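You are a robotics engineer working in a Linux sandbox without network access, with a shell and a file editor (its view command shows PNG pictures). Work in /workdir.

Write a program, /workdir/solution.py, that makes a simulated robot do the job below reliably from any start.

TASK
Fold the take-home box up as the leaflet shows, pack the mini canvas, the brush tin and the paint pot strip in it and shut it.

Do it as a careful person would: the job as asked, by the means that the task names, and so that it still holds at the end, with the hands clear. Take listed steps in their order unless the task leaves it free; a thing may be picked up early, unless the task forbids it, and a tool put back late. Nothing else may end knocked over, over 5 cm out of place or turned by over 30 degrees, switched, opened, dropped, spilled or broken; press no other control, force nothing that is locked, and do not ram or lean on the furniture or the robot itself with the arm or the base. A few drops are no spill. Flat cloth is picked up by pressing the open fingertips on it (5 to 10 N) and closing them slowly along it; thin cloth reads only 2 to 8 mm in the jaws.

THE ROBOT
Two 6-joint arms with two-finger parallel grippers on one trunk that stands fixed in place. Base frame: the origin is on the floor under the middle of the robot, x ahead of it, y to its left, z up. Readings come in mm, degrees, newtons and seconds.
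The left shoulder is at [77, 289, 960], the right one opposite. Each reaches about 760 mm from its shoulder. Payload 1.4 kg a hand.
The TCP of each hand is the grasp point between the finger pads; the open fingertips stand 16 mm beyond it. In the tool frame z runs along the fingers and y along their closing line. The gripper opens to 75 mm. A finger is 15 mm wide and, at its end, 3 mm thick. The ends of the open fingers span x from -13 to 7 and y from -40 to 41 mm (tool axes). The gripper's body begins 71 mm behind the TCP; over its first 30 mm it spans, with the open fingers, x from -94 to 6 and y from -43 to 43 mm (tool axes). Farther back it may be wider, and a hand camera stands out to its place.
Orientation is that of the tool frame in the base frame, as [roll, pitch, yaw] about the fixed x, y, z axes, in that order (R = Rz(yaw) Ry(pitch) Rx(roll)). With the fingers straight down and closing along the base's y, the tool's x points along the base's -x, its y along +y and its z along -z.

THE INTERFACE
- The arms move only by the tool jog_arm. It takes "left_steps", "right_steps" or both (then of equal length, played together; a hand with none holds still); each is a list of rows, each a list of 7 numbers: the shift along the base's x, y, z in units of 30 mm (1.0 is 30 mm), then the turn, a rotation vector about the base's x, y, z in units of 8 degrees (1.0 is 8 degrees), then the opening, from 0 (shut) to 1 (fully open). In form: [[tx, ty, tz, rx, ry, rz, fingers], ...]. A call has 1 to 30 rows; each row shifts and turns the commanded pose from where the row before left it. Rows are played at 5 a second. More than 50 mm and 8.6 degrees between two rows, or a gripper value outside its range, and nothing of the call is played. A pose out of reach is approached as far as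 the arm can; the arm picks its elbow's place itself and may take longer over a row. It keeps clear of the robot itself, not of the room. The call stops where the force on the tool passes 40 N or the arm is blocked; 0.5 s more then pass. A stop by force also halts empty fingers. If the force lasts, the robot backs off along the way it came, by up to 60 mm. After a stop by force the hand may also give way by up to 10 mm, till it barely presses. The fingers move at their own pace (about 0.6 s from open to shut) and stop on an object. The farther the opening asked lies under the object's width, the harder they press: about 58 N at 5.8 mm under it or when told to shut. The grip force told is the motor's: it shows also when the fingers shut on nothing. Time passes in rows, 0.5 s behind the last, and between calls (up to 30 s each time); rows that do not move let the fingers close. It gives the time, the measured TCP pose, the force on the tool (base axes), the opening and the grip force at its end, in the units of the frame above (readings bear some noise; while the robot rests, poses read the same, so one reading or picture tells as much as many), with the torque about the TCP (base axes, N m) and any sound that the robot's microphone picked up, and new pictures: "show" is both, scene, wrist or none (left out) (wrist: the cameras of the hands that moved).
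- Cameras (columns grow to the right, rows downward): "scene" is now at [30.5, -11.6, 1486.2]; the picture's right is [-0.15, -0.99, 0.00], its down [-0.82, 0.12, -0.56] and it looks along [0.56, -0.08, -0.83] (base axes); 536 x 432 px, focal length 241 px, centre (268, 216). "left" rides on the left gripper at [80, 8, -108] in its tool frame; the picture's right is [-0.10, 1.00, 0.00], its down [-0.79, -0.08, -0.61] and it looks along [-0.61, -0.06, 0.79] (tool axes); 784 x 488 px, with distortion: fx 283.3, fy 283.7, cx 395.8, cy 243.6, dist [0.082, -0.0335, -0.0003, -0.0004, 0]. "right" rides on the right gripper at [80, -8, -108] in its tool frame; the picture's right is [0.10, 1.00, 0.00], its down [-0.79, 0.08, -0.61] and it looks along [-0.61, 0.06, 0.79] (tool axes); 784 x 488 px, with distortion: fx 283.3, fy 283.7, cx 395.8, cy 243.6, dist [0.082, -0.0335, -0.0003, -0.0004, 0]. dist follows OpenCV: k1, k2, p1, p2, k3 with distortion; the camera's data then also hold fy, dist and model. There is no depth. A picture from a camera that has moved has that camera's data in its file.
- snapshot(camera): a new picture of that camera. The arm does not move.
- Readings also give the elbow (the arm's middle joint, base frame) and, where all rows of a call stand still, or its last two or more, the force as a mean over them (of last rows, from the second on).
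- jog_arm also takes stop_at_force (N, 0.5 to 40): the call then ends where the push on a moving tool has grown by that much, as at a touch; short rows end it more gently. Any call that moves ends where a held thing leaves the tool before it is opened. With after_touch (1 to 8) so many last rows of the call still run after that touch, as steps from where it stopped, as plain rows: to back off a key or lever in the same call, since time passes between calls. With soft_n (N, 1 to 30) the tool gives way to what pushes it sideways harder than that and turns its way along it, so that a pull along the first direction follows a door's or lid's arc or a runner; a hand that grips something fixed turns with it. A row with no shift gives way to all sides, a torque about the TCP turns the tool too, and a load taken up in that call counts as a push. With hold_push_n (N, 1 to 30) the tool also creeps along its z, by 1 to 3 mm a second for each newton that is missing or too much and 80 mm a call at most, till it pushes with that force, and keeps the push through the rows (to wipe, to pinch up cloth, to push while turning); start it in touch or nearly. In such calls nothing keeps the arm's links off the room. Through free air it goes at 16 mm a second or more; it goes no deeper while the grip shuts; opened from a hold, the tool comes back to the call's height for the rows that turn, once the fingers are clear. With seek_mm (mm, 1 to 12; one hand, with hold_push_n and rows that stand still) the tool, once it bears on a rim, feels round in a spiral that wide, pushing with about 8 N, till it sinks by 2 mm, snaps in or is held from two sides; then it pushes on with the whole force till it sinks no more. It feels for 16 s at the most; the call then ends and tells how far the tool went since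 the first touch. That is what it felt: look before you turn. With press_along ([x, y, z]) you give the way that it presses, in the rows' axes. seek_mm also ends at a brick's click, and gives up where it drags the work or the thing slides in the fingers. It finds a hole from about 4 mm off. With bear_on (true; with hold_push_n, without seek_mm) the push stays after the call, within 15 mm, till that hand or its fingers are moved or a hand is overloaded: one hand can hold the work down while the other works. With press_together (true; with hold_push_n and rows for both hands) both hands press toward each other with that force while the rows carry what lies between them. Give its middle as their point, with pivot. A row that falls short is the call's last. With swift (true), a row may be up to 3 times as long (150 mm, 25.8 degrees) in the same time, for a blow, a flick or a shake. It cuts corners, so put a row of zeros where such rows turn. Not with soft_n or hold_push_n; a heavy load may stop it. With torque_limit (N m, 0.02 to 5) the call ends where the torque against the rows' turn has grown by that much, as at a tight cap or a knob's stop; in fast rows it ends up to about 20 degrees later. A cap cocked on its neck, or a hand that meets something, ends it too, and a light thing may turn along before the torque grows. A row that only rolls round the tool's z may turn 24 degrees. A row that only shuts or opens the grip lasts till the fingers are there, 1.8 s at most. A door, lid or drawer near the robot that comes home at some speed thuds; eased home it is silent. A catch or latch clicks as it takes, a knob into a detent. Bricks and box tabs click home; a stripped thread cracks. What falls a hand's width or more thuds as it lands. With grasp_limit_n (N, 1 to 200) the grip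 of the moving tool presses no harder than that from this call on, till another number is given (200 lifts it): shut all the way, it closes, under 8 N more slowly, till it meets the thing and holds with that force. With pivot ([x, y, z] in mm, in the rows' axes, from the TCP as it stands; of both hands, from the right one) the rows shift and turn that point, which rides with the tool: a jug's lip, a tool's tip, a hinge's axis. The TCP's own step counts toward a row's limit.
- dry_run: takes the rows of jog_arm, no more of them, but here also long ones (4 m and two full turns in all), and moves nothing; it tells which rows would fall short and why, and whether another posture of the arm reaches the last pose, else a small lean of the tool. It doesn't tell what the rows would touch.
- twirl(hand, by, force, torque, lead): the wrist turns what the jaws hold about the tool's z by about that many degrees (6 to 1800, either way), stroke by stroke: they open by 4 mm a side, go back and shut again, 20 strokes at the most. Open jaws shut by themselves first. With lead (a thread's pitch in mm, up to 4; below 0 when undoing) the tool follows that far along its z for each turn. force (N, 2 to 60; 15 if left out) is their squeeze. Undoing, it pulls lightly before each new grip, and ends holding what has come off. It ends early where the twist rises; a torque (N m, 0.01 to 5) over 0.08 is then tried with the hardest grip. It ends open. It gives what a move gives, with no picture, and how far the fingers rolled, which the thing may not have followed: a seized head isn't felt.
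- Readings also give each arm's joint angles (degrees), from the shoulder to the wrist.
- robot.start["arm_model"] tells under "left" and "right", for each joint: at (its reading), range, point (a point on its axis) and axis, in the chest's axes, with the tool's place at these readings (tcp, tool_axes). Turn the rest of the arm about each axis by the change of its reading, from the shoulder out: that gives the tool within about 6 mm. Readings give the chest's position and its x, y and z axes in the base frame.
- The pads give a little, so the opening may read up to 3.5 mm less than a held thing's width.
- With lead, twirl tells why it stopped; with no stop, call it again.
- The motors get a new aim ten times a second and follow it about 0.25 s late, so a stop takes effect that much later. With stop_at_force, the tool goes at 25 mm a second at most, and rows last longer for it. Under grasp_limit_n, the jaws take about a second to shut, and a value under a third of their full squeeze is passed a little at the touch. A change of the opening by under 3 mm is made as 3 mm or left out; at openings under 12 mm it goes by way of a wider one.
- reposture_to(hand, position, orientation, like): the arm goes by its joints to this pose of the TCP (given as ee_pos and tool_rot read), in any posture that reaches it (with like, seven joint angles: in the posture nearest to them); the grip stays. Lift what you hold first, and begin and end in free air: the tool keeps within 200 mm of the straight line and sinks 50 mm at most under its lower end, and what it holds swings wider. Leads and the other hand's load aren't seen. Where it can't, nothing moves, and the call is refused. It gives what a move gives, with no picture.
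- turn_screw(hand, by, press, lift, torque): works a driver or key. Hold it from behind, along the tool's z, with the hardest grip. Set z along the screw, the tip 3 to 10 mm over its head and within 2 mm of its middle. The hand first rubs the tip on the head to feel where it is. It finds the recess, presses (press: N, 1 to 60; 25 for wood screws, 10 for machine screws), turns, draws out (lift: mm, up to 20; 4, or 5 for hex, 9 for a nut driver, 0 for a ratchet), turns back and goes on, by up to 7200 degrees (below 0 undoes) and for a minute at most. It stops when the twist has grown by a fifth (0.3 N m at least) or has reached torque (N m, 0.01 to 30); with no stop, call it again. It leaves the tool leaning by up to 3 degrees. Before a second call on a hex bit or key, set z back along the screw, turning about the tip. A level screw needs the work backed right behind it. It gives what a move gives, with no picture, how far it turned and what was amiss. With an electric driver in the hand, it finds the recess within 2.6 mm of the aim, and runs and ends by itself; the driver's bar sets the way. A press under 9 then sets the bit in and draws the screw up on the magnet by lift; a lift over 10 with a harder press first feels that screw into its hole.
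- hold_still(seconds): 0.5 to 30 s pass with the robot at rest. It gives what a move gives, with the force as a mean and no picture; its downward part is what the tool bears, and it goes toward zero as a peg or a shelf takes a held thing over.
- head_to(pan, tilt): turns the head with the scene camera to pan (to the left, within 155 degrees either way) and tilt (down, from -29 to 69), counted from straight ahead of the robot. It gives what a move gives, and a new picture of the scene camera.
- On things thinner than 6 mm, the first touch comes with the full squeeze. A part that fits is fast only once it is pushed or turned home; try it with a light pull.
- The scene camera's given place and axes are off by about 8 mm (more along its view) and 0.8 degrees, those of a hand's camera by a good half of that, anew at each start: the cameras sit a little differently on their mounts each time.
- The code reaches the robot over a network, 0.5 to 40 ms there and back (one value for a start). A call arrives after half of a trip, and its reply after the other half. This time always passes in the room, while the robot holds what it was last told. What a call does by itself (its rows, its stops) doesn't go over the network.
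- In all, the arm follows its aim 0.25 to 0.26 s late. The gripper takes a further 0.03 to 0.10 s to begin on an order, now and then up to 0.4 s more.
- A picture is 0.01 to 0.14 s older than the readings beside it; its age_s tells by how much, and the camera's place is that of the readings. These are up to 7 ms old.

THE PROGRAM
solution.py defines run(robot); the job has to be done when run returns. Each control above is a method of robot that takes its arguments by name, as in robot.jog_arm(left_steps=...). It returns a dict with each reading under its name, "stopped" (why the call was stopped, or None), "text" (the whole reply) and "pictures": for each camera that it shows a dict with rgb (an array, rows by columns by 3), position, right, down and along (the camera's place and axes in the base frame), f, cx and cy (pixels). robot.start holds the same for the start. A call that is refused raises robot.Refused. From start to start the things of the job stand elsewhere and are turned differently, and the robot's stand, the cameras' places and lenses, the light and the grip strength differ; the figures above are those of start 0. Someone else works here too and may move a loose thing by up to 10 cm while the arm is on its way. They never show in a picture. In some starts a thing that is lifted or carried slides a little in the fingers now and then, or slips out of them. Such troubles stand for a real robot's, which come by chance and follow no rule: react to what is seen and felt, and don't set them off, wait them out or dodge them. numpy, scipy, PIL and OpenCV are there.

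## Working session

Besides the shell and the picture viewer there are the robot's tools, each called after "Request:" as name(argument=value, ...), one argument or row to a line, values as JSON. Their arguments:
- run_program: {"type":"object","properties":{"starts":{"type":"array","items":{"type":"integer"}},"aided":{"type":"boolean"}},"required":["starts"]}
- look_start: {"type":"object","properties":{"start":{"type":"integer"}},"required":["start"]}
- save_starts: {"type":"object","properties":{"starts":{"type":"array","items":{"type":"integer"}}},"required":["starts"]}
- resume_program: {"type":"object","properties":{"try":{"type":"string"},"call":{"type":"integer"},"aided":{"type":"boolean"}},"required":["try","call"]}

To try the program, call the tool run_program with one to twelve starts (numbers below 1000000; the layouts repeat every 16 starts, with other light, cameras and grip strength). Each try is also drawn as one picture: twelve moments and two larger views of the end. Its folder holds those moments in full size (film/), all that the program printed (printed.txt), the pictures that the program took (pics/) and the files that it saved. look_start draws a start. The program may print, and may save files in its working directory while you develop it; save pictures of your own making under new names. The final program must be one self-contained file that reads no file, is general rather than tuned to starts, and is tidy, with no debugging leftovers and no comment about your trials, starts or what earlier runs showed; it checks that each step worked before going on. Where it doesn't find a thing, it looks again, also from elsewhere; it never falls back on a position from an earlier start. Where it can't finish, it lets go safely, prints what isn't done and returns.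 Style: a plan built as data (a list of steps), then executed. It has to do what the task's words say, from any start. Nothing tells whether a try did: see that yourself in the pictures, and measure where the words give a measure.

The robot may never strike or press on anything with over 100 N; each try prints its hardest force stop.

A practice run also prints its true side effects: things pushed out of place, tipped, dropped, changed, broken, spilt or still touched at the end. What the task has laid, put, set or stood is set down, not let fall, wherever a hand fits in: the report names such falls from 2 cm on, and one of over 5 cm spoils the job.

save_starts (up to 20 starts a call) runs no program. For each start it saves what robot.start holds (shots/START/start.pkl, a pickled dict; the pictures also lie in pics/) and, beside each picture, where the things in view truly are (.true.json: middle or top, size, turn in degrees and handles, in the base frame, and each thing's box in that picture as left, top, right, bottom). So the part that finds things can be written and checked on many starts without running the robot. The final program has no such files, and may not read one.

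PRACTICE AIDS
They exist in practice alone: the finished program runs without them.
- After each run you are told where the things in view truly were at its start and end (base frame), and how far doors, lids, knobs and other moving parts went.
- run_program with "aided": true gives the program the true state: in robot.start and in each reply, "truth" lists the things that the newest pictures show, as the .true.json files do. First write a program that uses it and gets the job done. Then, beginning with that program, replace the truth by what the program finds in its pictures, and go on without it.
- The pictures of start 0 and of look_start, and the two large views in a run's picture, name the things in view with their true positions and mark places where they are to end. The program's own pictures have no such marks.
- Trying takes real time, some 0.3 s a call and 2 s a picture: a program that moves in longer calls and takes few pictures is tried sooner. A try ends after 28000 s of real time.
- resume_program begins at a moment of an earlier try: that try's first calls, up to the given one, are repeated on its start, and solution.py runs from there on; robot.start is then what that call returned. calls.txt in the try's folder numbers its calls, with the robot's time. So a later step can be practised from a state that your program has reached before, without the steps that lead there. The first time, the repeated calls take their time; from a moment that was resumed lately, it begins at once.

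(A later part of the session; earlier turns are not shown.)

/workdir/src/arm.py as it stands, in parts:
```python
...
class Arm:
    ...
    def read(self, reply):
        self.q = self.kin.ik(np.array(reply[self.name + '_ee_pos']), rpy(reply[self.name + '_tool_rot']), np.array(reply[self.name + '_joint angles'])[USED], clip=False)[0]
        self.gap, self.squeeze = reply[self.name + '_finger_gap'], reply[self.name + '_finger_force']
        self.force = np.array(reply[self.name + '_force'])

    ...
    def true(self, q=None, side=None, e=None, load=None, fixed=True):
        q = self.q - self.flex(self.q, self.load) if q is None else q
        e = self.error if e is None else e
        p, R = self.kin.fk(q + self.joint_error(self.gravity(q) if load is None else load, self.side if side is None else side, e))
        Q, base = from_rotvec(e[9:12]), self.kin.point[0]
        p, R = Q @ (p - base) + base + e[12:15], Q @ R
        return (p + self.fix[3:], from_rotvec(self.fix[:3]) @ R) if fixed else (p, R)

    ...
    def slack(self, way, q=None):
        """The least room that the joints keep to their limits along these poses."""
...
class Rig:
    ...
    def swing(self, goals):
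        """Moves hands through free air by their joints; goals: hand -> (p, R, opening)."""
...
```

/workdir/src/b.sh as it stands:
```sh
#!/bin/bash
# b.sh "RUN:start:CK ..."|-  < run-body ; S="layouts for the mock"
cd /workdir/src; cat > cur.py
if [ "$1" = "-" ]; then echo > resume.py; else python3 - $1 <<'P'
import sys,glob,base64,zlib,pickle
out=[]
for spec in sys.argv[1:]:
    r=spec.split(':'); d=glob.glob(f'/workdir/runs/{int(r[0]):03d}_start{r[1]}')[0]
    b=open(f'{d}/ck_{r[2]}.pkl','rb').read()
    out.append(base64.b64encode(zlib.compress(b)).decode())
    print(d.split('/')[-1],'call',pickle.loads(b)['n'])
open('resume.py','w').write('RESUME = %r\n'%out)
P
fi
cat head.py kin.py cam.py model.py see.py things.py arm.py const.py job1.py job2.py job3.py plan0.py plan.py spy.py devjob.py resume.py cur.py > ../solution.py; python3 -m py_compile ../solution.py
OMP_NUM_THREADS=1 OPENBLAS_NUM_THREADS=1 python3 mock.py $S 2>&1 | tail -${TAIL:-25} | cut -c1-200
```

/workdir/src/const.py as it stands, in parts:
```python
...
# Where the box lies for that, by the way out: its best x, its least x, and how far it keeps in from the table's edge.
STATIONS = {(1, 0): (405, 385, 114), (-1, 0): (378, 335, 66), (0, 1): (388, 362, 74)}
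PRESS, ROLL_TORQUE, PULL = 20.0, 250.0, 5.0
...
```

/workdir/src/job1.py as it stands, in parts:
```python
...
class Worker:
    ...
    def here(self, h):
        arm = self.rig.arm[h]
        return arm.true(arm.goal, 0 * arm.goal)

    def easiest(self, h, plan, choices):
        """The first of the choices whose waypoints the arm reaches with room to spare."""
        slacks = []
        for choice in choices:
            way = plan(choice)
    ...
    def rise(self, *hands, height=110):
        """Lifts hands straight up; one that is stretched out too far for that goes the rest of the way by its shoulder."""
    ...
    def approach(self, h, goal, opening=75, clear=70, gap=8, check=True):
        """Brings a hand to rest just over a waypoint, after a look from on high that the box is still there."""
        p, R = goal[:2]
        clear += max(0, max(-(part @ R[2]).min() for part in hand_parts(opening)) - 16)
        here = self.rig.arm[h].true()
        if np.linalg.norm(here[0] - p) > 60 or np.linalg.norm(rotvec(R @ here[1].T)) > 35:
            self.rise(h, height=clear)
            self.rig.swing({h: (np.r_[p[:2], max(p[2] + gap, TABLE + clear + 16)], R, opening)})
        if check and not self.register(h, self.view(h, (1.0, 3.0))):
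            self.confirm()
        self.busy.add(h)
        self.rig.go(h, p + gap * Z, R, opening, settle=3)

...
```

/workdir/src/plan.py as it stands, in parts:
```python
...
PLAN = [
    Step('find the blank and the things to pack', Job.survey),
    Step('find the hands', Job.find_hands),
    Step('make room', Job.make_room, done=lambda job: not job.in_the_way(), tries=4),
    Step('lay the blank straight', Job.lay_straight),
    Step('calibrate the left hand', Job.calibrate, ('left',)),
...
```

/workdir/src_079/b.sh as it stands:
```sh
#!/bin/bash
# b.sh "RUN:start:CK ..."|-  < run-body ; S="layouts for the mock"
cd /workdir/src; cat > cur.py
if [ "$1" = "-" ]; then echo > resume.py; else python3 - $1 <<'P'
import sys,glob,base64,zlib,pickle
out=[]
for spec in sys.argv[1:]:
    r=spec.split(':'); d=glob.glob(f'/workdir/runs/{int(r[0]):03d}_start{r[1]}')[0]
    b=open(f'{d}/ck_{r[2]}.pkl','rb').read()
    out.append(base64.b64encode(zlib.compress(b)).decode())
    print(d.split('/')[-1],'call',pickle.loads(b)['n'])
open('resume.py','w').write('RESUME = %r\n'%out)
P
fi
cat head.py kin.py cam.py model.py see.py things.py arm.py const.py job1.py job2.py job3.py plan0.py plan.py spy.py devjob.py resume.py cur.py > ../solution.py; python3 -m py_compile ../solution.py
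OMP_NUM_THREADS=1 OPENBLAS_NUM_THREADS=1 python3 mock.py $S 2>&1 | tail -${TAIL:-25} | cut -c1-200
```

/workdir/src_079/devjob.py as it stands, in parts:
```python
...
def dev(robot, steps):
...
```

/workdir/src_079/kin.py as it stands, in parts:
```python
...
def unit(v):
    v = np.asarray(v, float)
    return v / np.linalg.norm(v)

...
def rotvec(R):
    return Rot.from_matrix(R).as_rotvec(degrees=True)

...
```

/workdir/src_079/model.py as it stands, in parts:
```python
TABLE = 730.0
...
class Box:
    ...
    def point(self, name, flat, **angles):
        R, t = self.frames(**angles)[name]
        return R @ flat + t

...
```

```bash
cd /workdir/src; cat job3.py arm.py
```

```text
class Job(Folder):
    """Packs the tub and shuts its lid."""

    def present(self):
        self.free_hands()
        self.park('left')
        x, least = self.station(385, 370)
        self.place(x, PACK_Y, least)
        self.park('right')
        self.find_items(self.view('scene'), ITEMS)

    def packed(self, name):
        """Whether a thing lies in the tub, clear of where the wings and the flap will come."""
        x, y, yaw = self.items[name]
        corners = ((np.c_[footprint(name), np.zeros(4)] @ rot(Z, yaw).T + [x, y, TABLE] - self.box.t) @ self.box.R)[:, :2]
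        return np.abs(corners[:, 0]).max() < 75 and -70 < corners[:, 1].min() and corners[:, 1].max() < 88

    def pack(self, name):
        """Lays a thing in its slot; if neither hand can do it in one go, the left one brings it nearer first."""
        self.free_hands()
        x, y, _ = self.box.t + self.box.R @ [SLOTS[name], 14, 0]
        slot = [(x, y, self.box.place[2] + turn) for turn in (90, 270)]
        for _ in range(4):
            if any(self.carry(h, name, slot) for h in ('right', 'left')):
                return
            stage = np.array([max(self.near + 70, 330), self.box.place[1] + 175])
            self.shift(name, stage, stage[1] - 55, self.rig.arm['right'].kin.point[0][:2])
        raise Trouble(f'no hand gets the {name} into the box')

    def raise_lid(self):
        """Grips the flap and lifts the lid by it, which creases the back wall."""
        h, start = 'right', self.box.angle['back']

        def at(slant, back, opening=0, pull=0.0, short=0.0):
            Q, t = self.box.frames(back=back)['flap']
            tip = Q @ [0, 342 + short, CARD / 2] + t
            return self.pose(tip, rot(X, -0.08 * back) @ Q @ tool([-sin(slant), -cos(slant), 0], X), opening, [(tip, pull * Q[:, 1])])

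        self.secure(1)
        aim, slant = self.easiest(h, lambda c: [at(c[1], a) for a in np.linspace(start, c[0], 5)], list(product((88, 80, 72), (25, 35, 15, 45))))
        self.approach(h, at(slant, start, short=32), 30, clear=66, gap=0)
        self.rig.move({h: [at(slant, start, 30)]}, speed=8, settle=1)
        self.rig.move({h: [at(slant, start, g) for g in CLOSING if g < 30]}, grasp_limit_n=200)
        self.tell('grip', h)
        if self.holds(h, CARD) and self.rig.move({h: [at(slant, a, 0, min(2, a / 10)) for a in np.linspace(start, aim, 14)]}, speed=12, settle=1):
            self.tell('up', h, peek=True)
            self.rig.wait(3)
            self.rig.move({h: [at(slant, a) for a in np.linspace(aim, 38, 8)]}, speed=15)
            self.box.angle['back'] = 36
        self.let_go(h, 30, back=30)
        self.park(h)
        self.let_go('left')
        self.look('left', back=(0, 60), lid=(-8, 15), flap=(0, 90))

    def lid_pose(self, back, lid, push=0.0, brace=0.0, away=0.0):
        """One finger against the lid's outer face; the other comes to lie behind the back wall as the lid shuts."""
        total = back + lid
        Q, t = frames({'back': back, 'lid': lid})['lid']
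        if total < 90:
            front = Q @ [0, 316, -2.5 - away] + t - 45 * Z
        else:
            front = Q @ [0, 144.4 + np.interp(total, [90, 115, 140, 158, 180], [126, 120, 70, 66, 72]), -2.5 - away] + t
        tilt = np.interp(total, [90, 140, 158, 180], [22, 38, 32.6, 12])
        rear = front + 75 * np.array([0, cos(tilt), -sin(tilt)])
        R = rot(X, -tilt) @ rot(Y, np.interp(total, [60, 130], [25, 0])) @ tool(-Z, X)
        return self.pose((front + rear) / 2, R, 75, [(front, push * Q[:, 2]), (rear, -brace * Y)])

    def paddle(self, y, slope=45, push=0.0):
        """The edges of the open left fingers as an upright face over the front wall."""
        return self.pose([0, y, 64], tool(lean(slope, (0, 1)), -Y), 75, [(np.array([0, y, 75]), push * Y)])

    def swing_lid(self):
        """The left fingers hold the tub down by its front wall while the right hand pushes the back wall upright and the lid over."""
        self.bear_down(12)
        back, lid = self.box.angle['back'], self.box.angle['lid']
        way = [*np.linspace((back, lid), (90, max(lid, 15)), 7), *np.linspace((90, max(lid, 15)), (90, 52), 7)[1:]]
        behind = max(0, self.box.point('flap', [0, 361, 0])[1] - self.box.point('flap', [0, 316, 0])[1]) + 18
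        p, R = self.lid_pose(back, lid)[:2]
        self.approach('right', (p + self.box.R @ Y * behind, R), 75, clear=self.box_height() + 10, gap=0)
        for b, l in way:
            if not self.rig.move({'right': [self.lid_pose(b, l, np.interp(b + l, [back + lid, 115], [0, 2.5]))] * 2}, speed=10):
                raise Trouble('the lid does not swing over')
        self.tell('over', 'right', peek=True)

    def shut_lid(self):
        """Brings the lid down while the left fingers turn its flap in behind the front wall."""
        h = 'right'
        self.free_hands()
        self.swing_lid()
        self.ck('l')  # DEV
        self.rig.move({'left': [self.paddle(-84, 58), self.paddle(-125, 45), self.paddle(-122, 36)]}, speed=12, settle=1)
        self.rig.move({h: [self.lid_pose(90, 60, 3), self.lid_pose(90, 68, 3, 1)]}, speed=8, settle=1)
        self.tell('low', h, peek=True)
        for y, slope in ((-112, 36), (-104, 38), (-95, 41), (-86, 44), (-80, 45)):
            self.rig.follow('left', [self.paddle(y, slope)], 6, speed=6, tries=2)
            self.tell(f'y{y}', 'left', peek=True)
        for lid, push in ((72, 5), (76, 6), (80, 8), (84, 9)):
            self.rig.move({h: [self.lid_pose(90, lid, push, 2)] * 3}, speed=6)
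            self.tell(f'lid{lid}', h, peek=True)
        self.rig.move({'left': [self.paddle(-92), self.paddle(-130)], h: [self.lid_pose(90, 86, 8)]}, speed=6)
        for push in (10, 16):
            self.rig.move({h: [self.lid_pose(90, 91, push)] * 4}, speed=8)
            self.tell(f'F{push}', h, peek=True)
        self.rig.wait(3)
        self.rig.move({h: [self.lid_pose(90, 90), self.lid_pose(90, 90, away=70)]}, speed=8)
        self.box.angle.update(back=89, lid=92, flap=88, bearN=90, bearF=90)
        self.park(*HANDS)
        self.rig.wait(10)
        self.look('left', back=(30, 91), lid=(0, 98))

    def bent(self, **least):
        return all(self.box.angle[name] > angle for name, angle in least.items())
HANDS = ('left', 'right')
TIP = np.array([2.0, 0.0, 16.0])
LINK_MASSES = (1.24, 0.85, 0.46, 0.35, 0.7)
ERROR_SIZE = np.r_[[2.5] * 6, [0.2, 0.15, 0.6], [1.0] * 3, [10.0] * 3, [0.08] * 6, [0.5] * 3]
ERROR_MEAN = np.r_[[0.0] * 6, [0.05, 0.0, 0.5], 0, 0, 0, 0, 0, 0, [0.2, 0.1, 0.05, 0.0, 0.1, 0.06], 0, 0, 0]

JOINT_STIFFNESS = np.radians([80e3, 80e3, 80e3, 10e3, 10e3, 10e3])

UNMODELLED = np.diag([0.25] * 3 + [1.0] * 3) ** 2
LINK_FLEX = np.array([0.04, 0.04, 0.04, 0.4, 0.4, 0.4])
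MOST_LEAD = 100.0

class Arm:
    load = np.zeros(6)

    def __init__(self, start, name):
        self.name = name
        self.kin = Kin(start, name)
        self.read(start)
        cam = Cam(start['pictures'][name])
        p, R = np.array(start[name + '_ee_pos']), rpy(start[name + '_tool_rot'])
        self.mount_R, self.mount_t = R.T @ cam.R, R.T @ (cam.t - p)
        self.cmd = (p, R)
        self.goal = self.q.copy()
        self.side = np.zeros(6)
        self.up = np.array([0.42, 0.9, 0.75, 0.9, 0.8, 0.7])
        self.down = -np.array([0.42, 1.1, 1.2, 0.9, 0.8, 0.7])
        self.q_cmd = self.q.copy()
        self.opening = 75.0
        self.error = ERROR_MEAN.copy()
        self.fix = np.zeros(6)
        self.seen = []

    def read(self, reply):
        self.q = self.kin.ik(np.array(reply[self.name + '_ee_pos']), rpy(reply[self.name + '_tool_rot']), np.array(reply[self.name + '_joint angles'])[USED], clip=False)[0]
        self.gap, self.squeeze = reply[self.name + '_finger_gap'], reply[self.name + '_finger_force']
        self.force = np.array(reply[self.name + '_force'])

    def gravity(self, q):
        p, R, pts, axs = self.kin.chain(q)
        at = [(pts[1] + pts[2]) / 2, (pts[2] + pts[3]) / 2, (pts[3] + pts[4]) / 2, pts[5], p + R @ [-35, 0, -85]]
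        moment = [sum(m * (c - pts[j]) for m, c in zip(LINK_MASSES[j - 1:], at[j - 1:])) for j in (1, 2, 3)]
        return np.array([0, *(np.cross(m, -0.00981 * Z) @ a for m, a in zip(moment, axs[1:4])), 0, 0])

    def yielding(self, q, wrench):
        """How far the joints' aims must lead for the hand to push with this force (N) and torque (N mm)."""
        return self.torque(q, wrench) / JOINT_STIFFNESS + self.flex(q, wrench)

    def bearable(self, q, wrench):
        """The wrench, scaled down so that the aim doesn't lead so far that the arm counts as blocked."""
        lead = self.kin.jac(q) @ self.yielding(q, wrench)
        return wrench / max(1, np.linalg.norm(lead[:3]) / MOST_LEAD, np.linalg.norm(lead[3:]) / 21)

    def torque(self, q, wrench):
        return self.kin.jac(q).T @ (wrench * np.r_[[180 / np.pi] * 3, 1, 1, 1])

    def flex(self, q, wrench):
        return self.torque(q, wrench) * LINK_FLEX / 1000

    def drag(self, q):
        return np.array([1, 0.4 + 0.125 * abs(self.gravity(q)[1]), 1, 1, 1, 1])

    def joint_error(self, load, side, e):
        return e[:6] + np.r_[0, e[6:9], 0, 0] * load - e[15:21] * side

    def true(self, q=None, side=None, e=None, load=None, fixed=True):
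        q = self.q - self.flex(self.q, self.load) if q is None else q
        e = self.error if e is None else e
        p, R = self.kin.fk(q + self.joint_error(self.gravity(q) if load is None else load, self.side if side is None else side, e))
        Q, base = from_rotvec(e[9:12]), self.kin.point[0]
        p, R = Q @ (p - base) + base + e[12:15], Q @ R
        return (p + self.fix[3:], from_rotvec(self.fix[:3]) @ R) if fixed else (p, R)

    def tip(self):
        p, R = self.true()
        return p + R @ TIP

    def solve(self, p, R, q0=None, side=None):
        q0 = self.goal if q0 is None else q0
        e = self.error
        Q, base = from_rotvec(e[9:12]), self.kin.point[0]
        off = self.joint_error(self.gravity(q0), 0 * q0 if side is None else side, e)
        q, miss = self.kin.ik(Q.T @ (p - self.fix[3:] - e[12:15] - base) + base, Q.T @ from_rotvec(-self.fix[:3]) @ R, q0 + off, clip=False)
        return q - self.joint_error(self.gravity(q - off), 0 * q0 if side is None else side, e), miss

    def reach(self, p, R):
        """Joint angles for a pose, found afresh, or None."""
        toward = p - self.kin.point[0]
        q = np.array([np.degrees(np.arctan2(toward[1], toward[0])), 25, 80, 70, 90, 0.0])
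        q[5] = rotvec(self.kin.fk(q)[1].T @ R)[2]
        q, miss = self.solve(p, R, q)
        q = (q + 180) % 360 - 180
        return q if miss < 1 else None

    def slack(self, way, q=None):
        """The least room that the joints keep to their limits along these poses."""
        q, least = self.reach(*way[0][:2]) if q is None else q, 90
        for p, R, *_ in way:
            if q is None:
                return -90
            q, miss = self.solve(p, R, q)
            hull = HAND_HULL @ R.T + p
            least = min(least, self.margin(q) if miss < 1 else -90, np.maximum(hull[:, 0] - 198, hull[:, 2] - 865).min() / 3)
        return least

    def margin(self, q):
        return np.min(np.minimum(q - self.kin.range[:, 0], self.kin.range[:, 1] - q) - [0, 0, 8, 0, 0, 0])

    def camera(self, pic):
        cam = Cam(pic)
        p, R = self.true()
        cam.R, cam.t = R @ from_rotvec(self.error[21:]) @ self.mount_R, p + R @ self.mount_t
        cam.pivot, cam.mask = p, hand_mask(cam, p, R, hand_parts(self.gap), 4)
        return cam

    def hide(self, cam):
        """Marks what this arm covers in a picture taken from the head."""
        p, R = self.true()
        joints = self.kin.chain(self.q)[2]
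        for a, b, radius in zip(joints[1:], joints[2:], (62, 55, 45, 42)):
            for c in np.linspace(a, b, 12):
                depth = (c - cam.t) @ cam.R[:, 2]
                cv2.circle(cam.mask, tuple(int(u) for u in cam.project(c)), int(radius * cam.f[0] * np.linalg.norm(c - cam.t) / max(depth, 150) ** 2), 1, -1)
        cam.mask |= hand_mask(cam, p, R, hand_parts(self.gap) + [HAND_HULL[:12], HAND_HULL[[0, 1, 2, 3, 12, 13, 14, 15]]], 3)

    def learn(self, cam, spread):
        """Takes in where the hand's camera was found to be; what the arm's model can't explain is kept as a passing fix."""
        q = self.q - self.flex(self.q, self.load)
        self.seen.append((q, self.side.copy(), self.gravity(q), cam.R.copy(), cam.t.copy(), spread))
        self.refit()
        self.fix = UNMODELLED @ np.linalg.solve(UNMODELLED + spread, self.miss(self.seen[-1], self.error))

    def miss(self, obs, e):
        q, side, load, Rc, tc, cov = obs
        p, R = self.true(q, side, e, load, fixed=False)
        Q = Rc @ (R @ from_rotvec(e[21:]) @ self.mount_R).T
        return np.r_[rotvec(Q), tc - p - Q @ R @ self.mount_t]

    def varied(self, most):
        """The newest sightings, with no more than two in like postures."""
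        kept = []
        for obs in self.seen[::-1]:
            if len(kept) < most and sum(np.abs(obs[0] - o[0]).max() < 15 for o in kept) < 2:
                kept.append(obs)
        return kept

    def refit(self):
        obs = self.varied(20)
        white = [np.linalg.inv(np.linalg.cholesky(2 * o[5] + UNMODELLED)) for o in obs]
        def res(e):
            return np.concatenate([w @ self.miss(o, e) for o, w in zip(obs, white)] + [(e - ERROR_MEAN) / ERROR_SIZE])
        e = self.error
        for _ in range(2):
            r = res(e)
            J = np.stack([(res(e + 0.01 * d) - r) / 0.01 for d in np.eye(len(e))], 1)
            w = np.r_[1 / np.sqrt(1 + (r[:-len(e)] / 2) ** 2), np.ones(len(e))]
            e = e - np.linalg.solve(J.T @ (J * w[:, None]), J.T @ (w * r))
        self.error = e

FINGER_PARTS = [
    [(7, 0, 16), (7, 1.6, 16), (-3, 0, 16), (-3, 1.6, 16), (7, 0, -4), (7, 5, -4), (-23, 0, -4), (-23, 5, -4)],
    [(7, 0, -4), (7, 5, -4), (-23, 0, -4), (-23, 5, -4), (7, 0, -45), (7, 23, -45), (-64, 0, -45), (-64, 23, -45)],
    [(7, 0, -45), (7, 24, -45), (-64, 0, -45), (-64, 24, -45), (7, 0, -66), (7, 27, -66), (-80, 0, -66), (-80, 27, -66)],
    [(8, -40, -60), (8, 27, -60), (-80, -40, -60), (-80, 27, -60), (8, -40, -72), (8, 27, -72), (-80, -40, -72), (-80, 27, -72)],
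]
BODY_PART = [(x, y, z) for x in (8, -94) for y in (-45, 45) for z in (-70, -150)]

HAND_HULL = np.array(BODY_PART + [(x, y, z) for x, z in ((102, -88), (102, -130), (-4, -270), (-84, -270)) for y in (-30, 30)], float)

def hand_parts(gap):
    parts = [(np.array(part, float) + [0, gap / 2, 0]) * [1, s, 1] for part in FINGER_PARTS for s in (1, -1)]
    return parts + [np.array(BODY_PART, float)]

def finger_points(gap):
    """Points on the fingers' outer edges, from the place between their tips."""
    return np.array([(x, s * (gap / 2 + np.interp(d, [0, 20, 61], [2.6, 6, 24])), -d) for d in range(0, 62, 2) for x in (5, -5 - d) for s in (1, -1)])

def hand_mask(cam, p, R, parts, grow):
    mask = np.zeros(cam.rgb.shape[:2], np.uint8)
    for part in parts:
        uv = cam.project(part @ R.T + p)
        cv2.fillConvexPoly(mask, cv2.convexHull(np.clip(uv, -3000, 3000).astype(np.int32)), 1)
    return cv2.dilate(mask, np.ones((2 * grow + 1,) * 2, np.uint8))

def between(a, b, s):
    return a[0] + s * (b[0] - a[0]), from_rotvec(s * rotvec(b[1] @ a[1].T)) @ a[1]

class Rig:
    def __init__(self, robot):
        self.robot = robot
        self.reply = robot.start
        self.arm = {h: Arm(robot.start, h) for h in HANDS}
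        self.clicks = 0

    def take(self, reply):
        self.reply = reply
        self.clicks += sum(line.count('click') for line in reply['text'].split('\n') if line.startswith('heard'))
        for arm in self.arm.values():
            arm.read(reply)

    def joint_path(self, arm, way, speed):
        """way: list of (p, R[, opening[, wrench]]); gives joint goals, openings and wrenches, one for each row."""
        pose, q, opening, load, out = arm.true(arm.goal, 0 * arm.goal), arm.goal, arm.opening, arm.load, []
        for p, R, *rest in way:
            new = rest[0] if rest and rest[0] is not None else opening
            wrench = rest[1] if len(rest) > 1 else np.zeros(6)
            n = int(np.ceil(max(0.1, np.linalg.norm(p - pose[0]) / speed, np.linalg.norm(rotvec(R @ pose[1].T)) / min(6.0, 2 + speed / 5), np.linalg.norm(wrench[:3] - load[:3]) / 6)))
            for i in range(1, n + 1):
                q, miss = arm.solve(*between(pose, (p, R), i / n), q)
                if miss > 1 or arm.margin(q) < 0.5:
                    raise Trouble(f'the {arm.name} hand cannot reach {np.round(p)} {np.round(q)}')
                push = load + (wrench - load) * i / n
                out.append((q, new, arm.bearable(q, push)))
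            pose, opening, load = (p, R), new, wrench
        return out

    def play(self, paths, show=None, from_reading=False, **options):
        n = max(len(path) for path in paths.values())
        rows = {h: [] for h in paths}
        for i in range(n):
            steps = {}
            for h, path in paths.items():
                arm = self.arm[h]
                q, arm.opening, arm.load = path[min(i, len(path) - 1)]
                arm.side = np.clip(arm.side + (q - arm.goal) / 0.05, -1, 1)
                if from_reading:
                    off = q + arm.flex(q, arm.load) - arm.q + arm.error[15:21] * arm.side
                    arm.side = np.where(np.abs(off) > 0.15, np.sign(off), arm.side)
                arm.goal = q
                lead = np.where(arm.side > 0, arm.up, -arm.down) * arm.side * arm.drag(q) + arm.error[15:21] * arm.side
                arm.q_cmd = np.clip(q + lead + arm.yielding(q, arm.load), arm.kin.range[:, 0] + 0.4, arm.kin.range[:, 1] - 0.4)
                p, R = arm.kin.fk(arm.q_cmd)
                steps[h] = np.r_[(p - arm.cmd[0]) / 30, rotvec(R @ arm.cmd[1].T) / 8]
                arm.cmd = (p, R)
            k = int(np.ceil(max(0.1, *(max(np.linalg.norm(s[:3]) / 1.6, np.linalg.norm(s[3:]) / 1.05) for s in steps.values()))))
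            for h, s in steps.items():
                rows[h] += [[*map(float, s / k), float(np.clip(self.arm[h].opening / 75, 0, 1))]] * k
        n = len(rows[h])
        for i in range(0, n, 30):
            args = {h + '_steps': r[i:i + 30] for h, r in rows.items()}
            if show and i + 30 >= n:
                args['show'] = show
            self.take(self.robot.jog_arm(**args, **options))
            if self.reply['stopped'] or 'out of reach' in self.reply['text']:
                self.recover(paths)
                return False
        return True

    def recover(self, moved):
        """A stop sets both hands' aims to where they are; a hand that only held something takes up its push again."""
        for h, arm in self.arm.items():
            if h in moved or self.reply['stopped']:
                arm.cmd = arm.kin.fk(arm.q)
            if h in moved:
                arm.goal, arm.q_cmd, arm.side, arm.load = arm.q.copy(), arm.q.copy(), np.zeros(6), np.zeros(6)
        for h, arm in self.arm.items():
            if h not in moved and self.reply['stopped']:
                self.play({h: [(arm.goal, arm.opening, arm.load * s) for s in (0.25, 0.5, 0.75, 1)]})

    def move(self, ways, speed=30, settle=0, **options):
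        paths = {h: self.joint_path(self.arm[h], way, speed) for h, way in ways.items()}
        n = max(len(path) for path in paths.values()) + (4 if settle else 0)
        ok = self.play({h: path + path[-1:] * (n - len(path)) for h, path in paths.items()}, **options)
        for n in range(settle if ok else 0):
            if not self.settle(list(ways), 3.0 if n else 1.2):
                break
        return ok

    def follow(self, h, way, most, speed=8, within=3.0, tries=4):
        """Follows waypoints against an unknown load, pushing the harder the more the hand lags; gives the last lag."""
        arm = self.arm[h]
        force = arm.load[:3]
        for p, R, opening, *_ in way:
            lever = np.vstack([np.eye(3), np.cross(R @ TIP, np.eye(3)).T])
            for n in range(tries):
                path = self.joint_path(arm, [(p, R, opening, lever @ force)], speed)
                self.play({h: path + path[-1:]}, from_reading=True)
                lag = p + R @ TIP - arm.tip()
                give = np.stack([(arm.kin.jac(arm.goal) @ arm.yielding(arm.goal, w))[:3] for w in lever.T], 1)
                force = force + 0.55 * np.linalg.solve(give + 0.3 * np.eye(3), lag)
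                force = force / max(1, np.linalg.norm(force) / most)
                if np.linalg.norm(lag) < within:
                    break
        return lag

    def swing(self, goals):
        """Moves hands through free air by their joints; goals: hand -> (p, R, opening)."""
        paths = {}
        for h, (p, R, opening, *_) in goals.items():
            arm = self.arm[h]
            arm.fix = np.zeros(6)
            q = arm.reach(p, R)
            if q is None or arm.margin(q) < 0.5:
                raise Trouble(f'the {h} hand cannot reach {np.round(p)} {q}')
            (p0, R0), (p1, R1) = arm.kin.fk(arm.goal), arm.kin.fk(q)
            n = int(np.ceil(max(1, np.linalg.norm(p1 - p0) / 36, np.abs(q - arm.goal).max() / 7, np.linalg.norm(rotvec(R1 @ R0.T)) / 7)))
            paths[h] = [(arm.goal + (q - arm.goal) * min(1, i / n), opening, np.zeros(6)) for i in range(1, n + 3)]
        return self.play(paths)

    def go(self, h, p, R, *opening, **options):
        return self.move({h: [(np.array(p, float), R, *opening)]}, **options)

    def settle(self, hands, within):
        paths = {}
        for h in hands:
            arm = self.arm[h]
            lead = (arm.q_cmd - arm.q) / arm.drag(arm.q)
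            arm.up += 0.7 * np.where(arm.side > 0.99, np.clip(lead, 0.2, 2.2) - arm.up, 0)
            arm.down += 0.7 * np.where(arm.side < -0.99, np.clip(lead, -2.2, -0.2) - arm.down, 0)
            want, have = arm.true(arm.goal, 0 * arm.goal), arm.true()
            if np.linalg.norm(want[0] - have[0]) > within:
                off = arm.goal - (arm.q - arm.error[15:21] * arm.side)
                arm.side = np.where(np.abs(off) > 0.12, np.sign(off), arm.side)
                paths[h] = [(arm.goal, arm.opening, arm.load)] * 4
        return bool(paths) and self.play(paths)

    def wait(self, seconds):
        self.take(self.robot.hold_still(seconds=seconds))

    def picture(self, name):
        pic = self.robot.snapshot(camera=name)['pictures'][name]
        return self.arm[name].camera(pic) if name in HANDS else Cam(pic)

def tool(along, camera_side):
    z = unit(along)
    x = unit(np.array(camera_side, float) - z * (z @ camera_side))
    return np.c_[x, np.cross(z, x), z]

class Trouble(Exception):
    pass

def find_tips(cam, p, R, gap):
    out = []
    for s in (1, -1):
        u = cam.project(p + R @ [7, s * (gap / 2 + 1), 16])
        x0, y0 = int(u[0]) - 30, int(u[1]) - 35
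        w = cv2.resize(cam.rgb[y0:y0 + 80, x0:x0 + 60, 0].astype(np.float32), None, fx=4, fy=4, interpolation=cv2.INTER_CUBIC)
        _, label = cv2.connectedComponents((w < (np.percentile(w, 3) + np.percentile(w, 70)) / 2).astype(np.uint8))
        if not label[-1].any():
            return None
        ys, xs = np.nonzero(label == np.bincount(label[-1][label[-1] > 0]).argmax())
        top = ys.min()
        out.append([x0 + (xs[(ys >= top + 2) & (ys < top + 6)].mean() + 0.5) / 4 - 0.5, y0 + top / 4 - 0.5])
    r = cam.ray(np.array(out)) @ R
    A, span = np.c_[r[0], -r[1]], np.array([0, gap + 2.0, 0])
    k = np.linalg.lstsq(A, span, rcond=None)[0]
    return np.array([7, 0, 13.2]) - (r[0] * k[0] + r[1] * k[1]) / 2 if np.linalg.norm(A @ k - span) < 3 else None
```

```bash
cd /workdir/src; cat spy.py devjob.py mock.py model.py
```

```text
import pickle, os, base64, zlib, traceback
np.set_printoptions(suppress=True, precision=1, linewidth=200)
NAMES = {'right side': 'sideN', 'left side': 'sideF', 'right front ear': 'fearN', 'left front ear': 'fearF', 'right back ear': 'bearN', 'left back ear': 'bearF', 'front wall': 'front', 'wall top': 'top', 'inner wall': 'inner', 'back wall': 'back', 'lid': 'lid', 'lid flap': 'flap', 'right lid wing': 'wingN', 'left lid wing': 'wingF'}
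class Spy:
    """dev only: logs every call."""
    def __init__(self, robot):
        self.robot, self.start, self.Refused = robot, robot.start, robot.Refused
        self.log, self.n, self.truth, self.rig, self.job, self.told = [], 0, {}, None, None, {}
        self.see(robot.start)
    def see(self, r):
        for t in r.get('truth', []) or []:
            self.truth[t['name'].replace('take-home box ', '')] = dict(t, n=self.n)
    def __getattr__(self, name):
        f = getattr(self.robot, name)
        def call(**kw):
            r = f(**kw)
            self.n += 1
            self.see(r)
            self.time = r.get('time_s', self.__dict__.get('time', 0))
            extra = [l[:60] for l in r['text'].split('\n') if not l.startswith(('time_s', 'left_', 'right_', 'chest', 'head', 'left joints', 'right joints', 'truth', 'taken', 'stop'))]
            if r['stopped'] or extra: print('   !', self.n, (r['stopped'] or '')[:70], *extra)
            d = {k: v for k, v in r.items() if k != 'text'}
            d.update(n=self.n, call=name, kw=kw, pictures={c: {k: v for k, v in p.items() if k != 'rgb'} for c, p in (r.get('pictures') or {}).items()})
            if self.rig is not None:
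                d['arms'] = {h: dict(goal=a.goal.copy(), side=a.side.copy(), q_cmd=a.q_cmd.copy(), error=a.error.copy(), fix=a.fix.copy(), mount_t=a.mount_t.copy(), q=a.q.copy(), gap=a.gap, load=a.load.copy()) for h, a in self.rig.arm.items()}
            if getattr(self.job, 'box', None) is not None:
                d['box'] = (self.job.box.place.copy(), dict(self.job.box.angle))
            self.log.append(d)
            return r
        return call
    def ckpt(self, name):
        st = dict(n=self.n, clicks=self.rig.clicks, truth=self.truth, offset=self.__dict__.get('offset'), job={k: (vars(v) if k == 'box' else v) for k, v in vars(self.job).items() if k not in ('rig', 'views')}, arms={h: {k: (vars(v) if k == 'kin' else v) for k, v in vars(a).items()} for h, a in self.rig.arm.items()})
        pickle.dump(st, open(f'ck_{name}.pkl', 'wb'))
        print('CKPT', name, self.n, end=' ')
    def save(self):
        pickle.dump(self.log, open('log.pkl', 'wb'))
    def angles(self):
        return {v: self.truth[k]['now'] for k, v in NAMES.items() if k in self.truth}
    def state(self, full=False):
        if 'take-home box' not in self.truth: return ''
        b = self.truth['take-home box']
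        a = self.angles()
        a['box'] = np.array([*b['centre'], b['yaw'] % 360, b['tilt']], float)
        old = {} if full else self.told
        new = {k: v for k, v in a.items() if np.abs(v - old.get(k, 0)).max() > 1.2}
        old.update(new)
        return ' '.join(f"{k}={','.join(f'{x:.0f}' for x in np.atleast_1d(v))}" for k, v in new.items())

def begin(robot):
    spy = Spy(robot)
    if 'RESUME' in globals():
        st = min((pickle.loads(zlib.decompress(base64.b64decode(r))) for r in RESUME), key=lambda st: sum(np.abs(st['arms'][h]['q'] - np.array(robot.start[h + '_joint angles'])[USED]).sum() for h in HANDS))
        rig = Rig.__new__(Rig); rig.robot, rig.reply, rig.arm, rig.clicks = spy, robot.start, {}, st.get('clicks', 0)
        for h, v in st['arms'].items():
            a = Arm.__new__(Arm); vars(a).update(v)
            k = Kin.__new__(Kin); vars(k).update(v['kin']); a.kin = k
            rig.arm[h] = a
        spy.n = st['n']; spy.truth = {**st['truth'], **spy.truth}; spy.offset = st['offset']
    else:
        rig = Rig(spy)
    spy.rig = rig
    return spy, rig, st if 'RESUME' in globals() else None
def _tell(self, tag, h=None, fit=None, item=None, peek=False):
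    spy = self.rig.robot
    if peek and spy.truth: spy.snapshot(camera=h)
    f = lambda v, k=0: ','.join(f'{x:.{k}f}' for x in np.atleast_1d(v))
    out = f'{spy.n} {tag}'
    if fit is not None:
        out += f' [{f(fit.hits)}|{f(100 * fit.share)}%]'
        if tag.endswith('aim'): out += f' {h[0]} {f(fit.moved[-6:], 1)}'
        elif 'take-home box' in spy.truth:
            b = spy.truth['take-home box']
            off = fit.box.place - [*b['centre'][:2], b['yaw'] % 360]
            if spy.__dict__.get('offset') is None or tag.startswith('table'): spy.offset = off
            bad = {k: (fit.box.angle[k], v) for k, v in spy.angles().items() if abs(fit.box.angle[k] - v) > 3.5}
            out += f' off={f(off - spy.offset, 1)} ' + ' '.join(f'{k}:{a:.0f}/{v:.0f}' for k, (a, v) in bad.items())
        else:
            out += f' {f(fit.box.place)} ' + ' '.join(f'{k}={a:.0f}' for k, a in fit.box.angle.items() if abs(a - spy.told.get(k, 0)) > 3)
            spy.told.update({k: a for k, a in fit.box.angle.items() if abs(a - spy.told.get(k, 0)) > 3})
    elif h is not None:
        a, Rb, tb = self.rig.arm[h], self.box.R, self.box.t
        p, R = a.true(); pg, Rg = self.here(h)
        out += f" {h[0]} {f(Rb.T @ (p + R @ TIP - tb))} e={f(Rb.T @ (p - pg))}/{f(Rb.T @ rotvec(R @ Rg.T))} F={f(Rb.T @ a.force)} g={a.gap}/{self.rig.reply[h + '_finger_force']:.0f}"
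    if item is not None:
        out += f' at {f(self.items[item])}'
        if item in spy.truth: out += f" true {f(spy.truth[item]['centre'])},{spy.truth[item]['yaw'] % 180:.0f}"
    print(out, spy.state())
Worker.tell = _tell
Worker.ck = lambda self, name: self.rig.robot.ckpt(name)

LOOKS = []
def _record():
    view, look, register = Worker.view, Worker.look, Worker.register
    def v(self, name, doubt=None):
        w = view(self, name, doubt)
        LOOKS.append(dict(kind='view', n=self.rig.robot.n, name=name, doubt=w.doubt[::3], cam=deepcopy(vars(w.cam)), prior=self.box and deepcopy(vars(self.box)), truth=self.rig.robot.angles(), tbox=self.rig.robot.truth.get('take-home box'), offset=self.rig.robot.__dict__.get('offset')))
        return w
    def l(self, *hands, **k):
        LOOKS.append(dict(kind='look', n=self.rig.robot.n, hands=hands, k=k))
        return look(self, *hands, **k)
    v.__name__, l.__name__ = 'view', 'look'
    Worker.view, Worker.look = v, l
_record()

def dev(robot, steps):
    import contextlib, io, sys, time
    began = time.strftime('%X')
    text = io.StringIO()
    with contextlib.redirect_stdout(sys.stdout if 'MOCK' in globals() else text):
        spy, rig, st = begin(robot)
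        job = spy.job = Job(rig)
        if st:
            vars(job).update(st['job'])
            job.box = Box(*st['job']['box']['place'], st['job']['box']['angle'])
        end = 'END'
        try:
            for step in steps:
                if isinstance(step, str):
                    spy.ckpt(step)
                    continue
                if not isinstance(step, Step):
                    step = Step(str(step[0]), step[0] if callable(step[0]) else getattr(Job, step[0]), step[1:], None, 1)
                if step in PLAN and PLAN.index(step) > 2: spy.ckpt(str(PLAN.index(step)))
                print(f'== {step.what[:40]} t={getattr(spy, "time", 0) if "time" in vars(spy) else 0:.0f}')
                perform(job, step)
                if 'AFTER' in globals(): AFTER(step)
        except Exception as e:
            traceback.print_exc(file=sys.stdout)
            end = f'FAILED {step.what}: {e!r}'[:150]
        print(end)
        spy.save()
        if 'MOCK' not in globals(): pickle.dump(LOOKS, open('looks.pkl', 'wb'))
    open('log.txt', 'w').write(text.getvalue() + f"real {began} - {time.strftime('%X')}\n")
    print(end)
import os,pickle,sys,time,json,numpy as np
os.makedirs('/tmp/mock',exist_ok=True); os.chdir('/tmp/mock')
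def mock(S,verbose):
    G={'__name__':'x'}; exec(compile(open('/workdir/solution.py').read(),'solution.py','exec'),G)
    st=pickle.load(open(f'/workdir/shots/{S}/start.pkl','rb'))
    TR={}
    for cam in ('scene','left','right'): TR.update({t['name']:t for t in json.load(open(f'/workdir/shots/{S}/pics/000_{cam}.true.json'))['things']})
    T=[0.0]
    class Fake:
        start=st; Refused=Exception
        def __getattr__(self,n):
            def f(**k):
                rows=len(k.get('left_steps') or k.get('right_steps') or [])
                T[0]+=0.2*rows+0.5*(rows>0)+k.get('seconds',0)
                return dict({a:b for a,b in st.items() if a!='truth'},stopped=None,text='time_s',left_finger_force=10,right_finger_force=10)
            return f
    def take(self,reply):
        self.reply=reply
        for a in self.arm.values(): a.q=a.goal+a.flex(a.goal,a.load); a.gap=max(a.opening,2.5); a.squeeze=10
    W=G['Worker']; G['Rig'].take=take; G['Rig'].settle=lambda *a,**k: False
    NEAR={0:364,1:292,2:352,3:225,4:225,5:256,6:192,7:250,8:215,9:292,10:196,11:260,12:264,13:240,14:360,15:240}
    def survey(self):
        self.park('left','right'); b=TR['take-home box']; self.box=G['Box'](*b['centre'][:2],b['yaw']%360)
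        self.items={n:np.array([*TR[n]['centre'][:2],TR[n]['yaw']]) for n in G['ITEMS']}
        self.near=NEAR[S]; self.back=self.near+365; self.end=b['centre'][1]+600
    def look(self,*hands,**k): self.box.angle.update(self.fast()); self.watch(*[h for h in hands if h not in self.busy])
    def reg(self,h,*a,**k): self.rig.arm[h].seen=self.rig.arm[h].seen or [0]; return True
    class V: cam=type('C',(),dict(rgb=np.zeros((488,784,3),np.uint8)))
    W.survey,W.look,W.register=survey,look,reg
    W.view=lambda *a,**k: V; W.find_items=W.confirm=lambda *a,**k: None; W.holds=lambda *a: True
    W.tell=lambda self,tag,*a,**k: verbose and tag.startswith(('carry','stroke')) and print('  ',tag)
    G['Rig'].picture=lambda *a: V.cam
    G['find_item']=lambda view,name,near,*a: np.array(near,float)
    W.lay_straight=lambda self: self.place(self.station()[0],G['WORK_Y'],self.station()[1])
    J=G['Job']
    def after(name,fn):
        f=getattr(J,name)
        def g(self,*a): f(self,*a); fn(self,*a)
        g.__name__=name; setattr(J,name,g)
    def cr(self,n,rest): a=self.box.angle; a[n]=27 if a[n]<15 else min(rest,62 if n=='sideF' else 78 if n[0]=='s' else 93) if a[n]>40 or n=='flap' else 45
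    after('crease',cr)
    sh=J.shove
    def shove(self,paths,*a,**k):
        sh(self,paths,*a,**k)
        if k.get('check') is False:
            n=min(self.items,key=lambda n: np.linalg.norm(self.items[n][:2]-paths['left'][0][:2])); self.items[n][:2]=paths['left'][-1][:2]; print('   shoved',n)
    J.shove=shove
    after('tuck',lambda self,n,rest: self.box.angle.update({n:rest-(10 if self.box.angle['front']<70 else 0)}))
    after('bend_top',lambda self: self.box.angle.update(top=46))
    after('raise_front',lambda self: self.box.angle.update(front=90))
    after('iron',lambda self: setattr(self.rig,'clicks',2))
    after('overturn',lambda self,n,rest: self.box.angle.update({n:78}))
    G['find_tips']=lambda *a: None
    G['PLAN'][:]=[s._replace(action=getattr(G['Job'],{'survey':'survey'}.get(s.action.__name__,s.action.__name__))) for s in G['PLAN']]
    G['Spy'].ckpt=lambda *a,**k: None; G['Spy'].save=lambda s: None; G['Spy'].state=lambda *s: ''
    G['MOCK']=True
    BOX={'body':([-94,-43,-150],[6,43,-71]),'cam':([62,-22,-126],[98,22,-92]),'wrist':([-84,-40,-270],[-4,40,-150]),'fing':([-64,-23,-71],[7,23,-45])}
    JOB=[]; WORST={}
    init=W.__init__
    def ini(self,*a): init(self,*a); JOB.append(self)
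    W.__init__=ini
    def pts(lo,hi,n=4): return np.stack(np.meshgrid(*[np.linspace(a,b,n) for a,b in zip(lo,hi)]),-1).reshape(-1,3)
    def dist(P,lo,hi): return np.linalg.norm(np.maximum(0,np.maximum(lo-P,P-hi)),axis=1).min()
    def note(k,d):
        if d<WORST.get(k,1e9): WORST[k]=d
    play=G['Rig'].play
    def pl(self,paths,**k):
        j=JOB[0]; O={}
        if j.box is None or os.environ.get('FAST'): return play(self,paths,**k)
        for name,(R,t) in j.box.world_frames().items():
            poly=np.array(G['PANELS'][name][3],float)
            P=np.concatenate([np.linspace(a,b,10) for a,b in zip(poly,np.roll(poly,-1,0))])
            O[name]=np.c_[P,np.full(len(P),1.4)]@R.T+t
        n=max(len(p) for p in paths.values())
        for i in list(range(0,n,3))+[n-1]:
            S_={}
            for h,a in self.arm.items():
                q,g=(paths[h][min(i,len(paths[h])-1)][:2]) if h in paths else (a.goal,a.opening)
                S_[h]=(*a.true(q,0*q),g)
            for h in paths:
                p,R,g=S_[h]; po,Ro,_=S_['left' if h=='right' else 'right']
                for part,(lo,hi) in BOX.items():
                    lo,hi=np.array(lo,float),np.array(hi,float)
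                    if part=='fing': lo[1]-=g/2; hi[1]+=g/2
                    Wp=pts(lo,hi)@R.T+p
                    note((h[0],part,'table'),Wp[:,2].min()-730)
                    note((h[0],part,'BACK'),np.maximum(j.back+0.3*(Wp[:,2]-730)-Wp[:,0],Wp[:,2]-1000).min()-10)
                    if Wp[:,2].min()<990:
                        for name,P in O.items(): note((h[0],part,name),dist((P-p)@R,lo,hi)+6)
                    if np.linalg.norm(p-po)<400:
                        for o,(l2,h2) in BOX.items(): note((h[0],part,'other-'+o),dist((Wp-po)@Ro,np.array(l2),np.array(h2))-15)
        return play(self,paths,**k)
    G['Rig'].play=pl
    def report(step):
        w=sorted((d,k) for k,d in WORST.items() if d<10)[:3]; WORST.clear()
        if w: print('  near:',step.what[:28],[(' '.join(k),round(d)) for d,k in w])
    G['AFTER']=report
    import io,contextlib
    t=time.time(); text=io.StringIO()
    with contextlib.redirect_stdout(text): G['run'](Fake())
    L=[l for l in text.getvalue().split('\n') if l and l!='END' and (verbose or not l.startswith(('==','stroke')))]
    L=[l for i,l in enumerate(L) if l not in L[:i]]
    return '\n'.join(L+[f'mock {S}: sim {T[0]:.0f}s cpu {time.time()-t:.1f}s'])
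if __name__=='__main__':
    from multiprocessing import Pool
    os.environ['OMP_NUM_THREADS']='1'
    S=[int(a) for a in sys.argv[1:]] or [3]
    print('\n'.join(Pool(2).starmap(mock,[(s,bool(os.environ.get('V'))) for s in S])))
TABLE = 730.0
CARD = 2.8

def mirrored(half):
    return half + [(-x, y) for x, y in half[::-1]]

def make_panels():
    """name: (parent, hinge point, hinge axis, outline in the flat blank)."""
    p = {
        'base': (None, (0, 0), (0, 0), mirrored([(86.4, -91.6), (86.4, 91.6)])),
        'front': ('base', (0, -91.6), (-1, 0), mirrored([(87.4, -144.6), (87.4, -91.6)])),
        'top': ('front', (0, -144.6), (-1, 0), mirrored([(83.3, -151.4), (83.3, -144.6)])),
        'inner': ('top', (0, -151.4), (-1, 0), mirrored([(30.8, -200.6), (31.5, -203.4), (63.8, -203.4), (64.5, -200.6), (81, -200.6), (83.3, -151.4)])),
        'back': ('base', (0, 91.6), (1, 0), mirrored([(87, 91.6), (87, 144.4)])),
        'lid': ('back', (0, 144.4), (1, 0), mirrored([(82.5, 144.4), (82.5, 316)])),
        'flap': ('lid', (0, 316), (1, 0), mirrored([(76.5, 316), (66, 361)])),
    }
    for n, s in (('N', 1), ('F', -1)):
        def half(points):
            return [(s * x, y) for x, y in points][::s]
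        p['side' + n] = ('base', (s * 86.4, 0), (0, -s), half([(86.4, -88), (139.7, -88), (139.7, 88), (86.4, 88)]))
        p['fear' + n] = ('side' + n, (0, -88.2), (-1, 0), half([(89, -147.2), (128.5, -147.2), (138, -126.5), (138, -88), (89, -88)]))
        p['bear' + n] = ('side' + n, (0, 88.2), (1, 0), half([(89, 88), (138, 88), (138, 126), (128.5, 146.5), (89, 146.5)]))
        p['wing' + n] = ('lid', (s * 82.5, 0), (0, -s), half([(82.5, 147.5), (99.5, 155.5), (113, 172), (126, 197), (126, 287), (82.5, 309)]))
    return p

PANELS = make_panels()

def frames(angles):
    """Where each panel's flat coordinates lie in the box's frame: name -> (R, t)."""
    out = {}
    for name, (parent, point, axis, _) in PANELS.items():
        if parent is None:
            out[name] = (np.eye(3), np.zeros(3))
            continue
        R, t = out[parent]
        Q = rot([*axis, 0], angles.get(name, 0.0))
        h = np.array([*point, CARD / 2])
        out[name] = (R @ Q, R @ (h - Q @ h) + t)
    return out

HINGES = list(PANELS)[1:]

def carried(name):
    """A panel and all that hang on it."""
    return [name] + [n for child, p in PANELS.items() if p[0] == name for n in carried(child)]

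def inside(outline, points):
    """Which points lie in the convex hull of an outline."""
    walls = ConvexHull(outline).equations
    return (points[..., :2] @ walls[:, :2].T + walls[:, 2]).max(-1) < 0

class Box:
    """Where the blank lies and how far its hinges are bent. In its frame y runs from the front to the lid."""

    def __init__(self, x, y, yaw, angle=None):
        self.place = np.array([x, y, yaw], float)
        self.angle = dict(angle or dict.fromkeys(HINGES, 0.0))

    @property
    def R(self):
        return rot(Z, self.place[2])

    @property
    def t(self):
        return np.r_[self.place[:2], TABLE]

    def frames(self, **angles):
        return frames({**self.angle, **angles})

    def point(self, name, flat, **angles):
        R, t = self.frames(**angles)[name]
        return R @ flat + t

    def world_frames(self, **angles):
        R, t = self.R, self.t
        return {name: (R @ Q, R @ s + t) for name, (Q, s) in self.frames(**angles).items()}
```

```bash
cd /workdir/src; python3 - <<'E'
import re
s=open('job1.py').read()
s=s.replace("""        here = self.rig.arm[h].true()
        if np.linalg.norm(here[0] - p) > 60 or np.linalg.norm(rotvec(R @ here[1].T)) > 35:
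            self.rise(h, height=clear)
            self.rig.swing({h: (np.r_[p[:2], max(p[2] + gap, TABLE + clear + 16)], R, opening)})
""","""        arm = self.rig.arm[h]
        here, inward = arm.true(), unit((arm.kin.point[0] - p) * [1, 1, 0])
        if np.linalg.norm(here[0] - p) > 60 or np.linalg.norm(rotvec(R @ here[1].T)) > 35:
            self.rise(h, height=clear)
            overs = [np.r_[p[:2], max(p[2] + gap, TABLE + clear + 16)] + k * inward for k in range(0, 30, 4)]
            self.rig.swing({h: (next((over for over in overs if arm.slack([(over, R)]) > 1), overs[0]), R, opening)})
""")
open('job1.py','w').write(s)
s=open('const.py').read()
s=s.replace("(-1, 0): (378, 335, 66)","(-1, 0): (378, 335, 62)")
open('const.py','w').write(s)
E
S="0 2 14 10" ./b.sh - <<'E'
def run(robot): dev(robot, PLAN)
E
```

```text
   shoved brush tin
  near: turn the far front ear in [('r cam other-body', 5)]
  near: fold the front wall up and r [('l fing inner', 6)]
  near: shut the lid [('r fing flap', 6)]
mock 0: sim 1239s cpu 38.6s
  near: turn the far front ear in [('r cam other-body', 5)]
  near: fold the front wall up and r [('l fing inner', 6)]
  near: shut the lid [('r fing flap', 6)]
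mock 2: sim 1166s cpu 34.0s
  near: turn the far front ear in [('r cam other-body', 5)]
  near: fold the front wall up and r [('l fing inner', 6)]
  near: shut the lid [('r fing flap', 6)]
mock 14: sim 1250s cpu 40.4s
   tight left 0 -3
  near: turn the far front ear in [('r cam other-body', 5)]
  near: turn the near front ear in [('r body other-cam', 0)]
  near: fold the front wall up and r [('l fing inner', 6)]
  near: fold the far wing in [('r fing BACK', 4)]
  near: shut the lid [('r fing flap', 6)]
mock 10: sim 1054s cpu 26.3s
```

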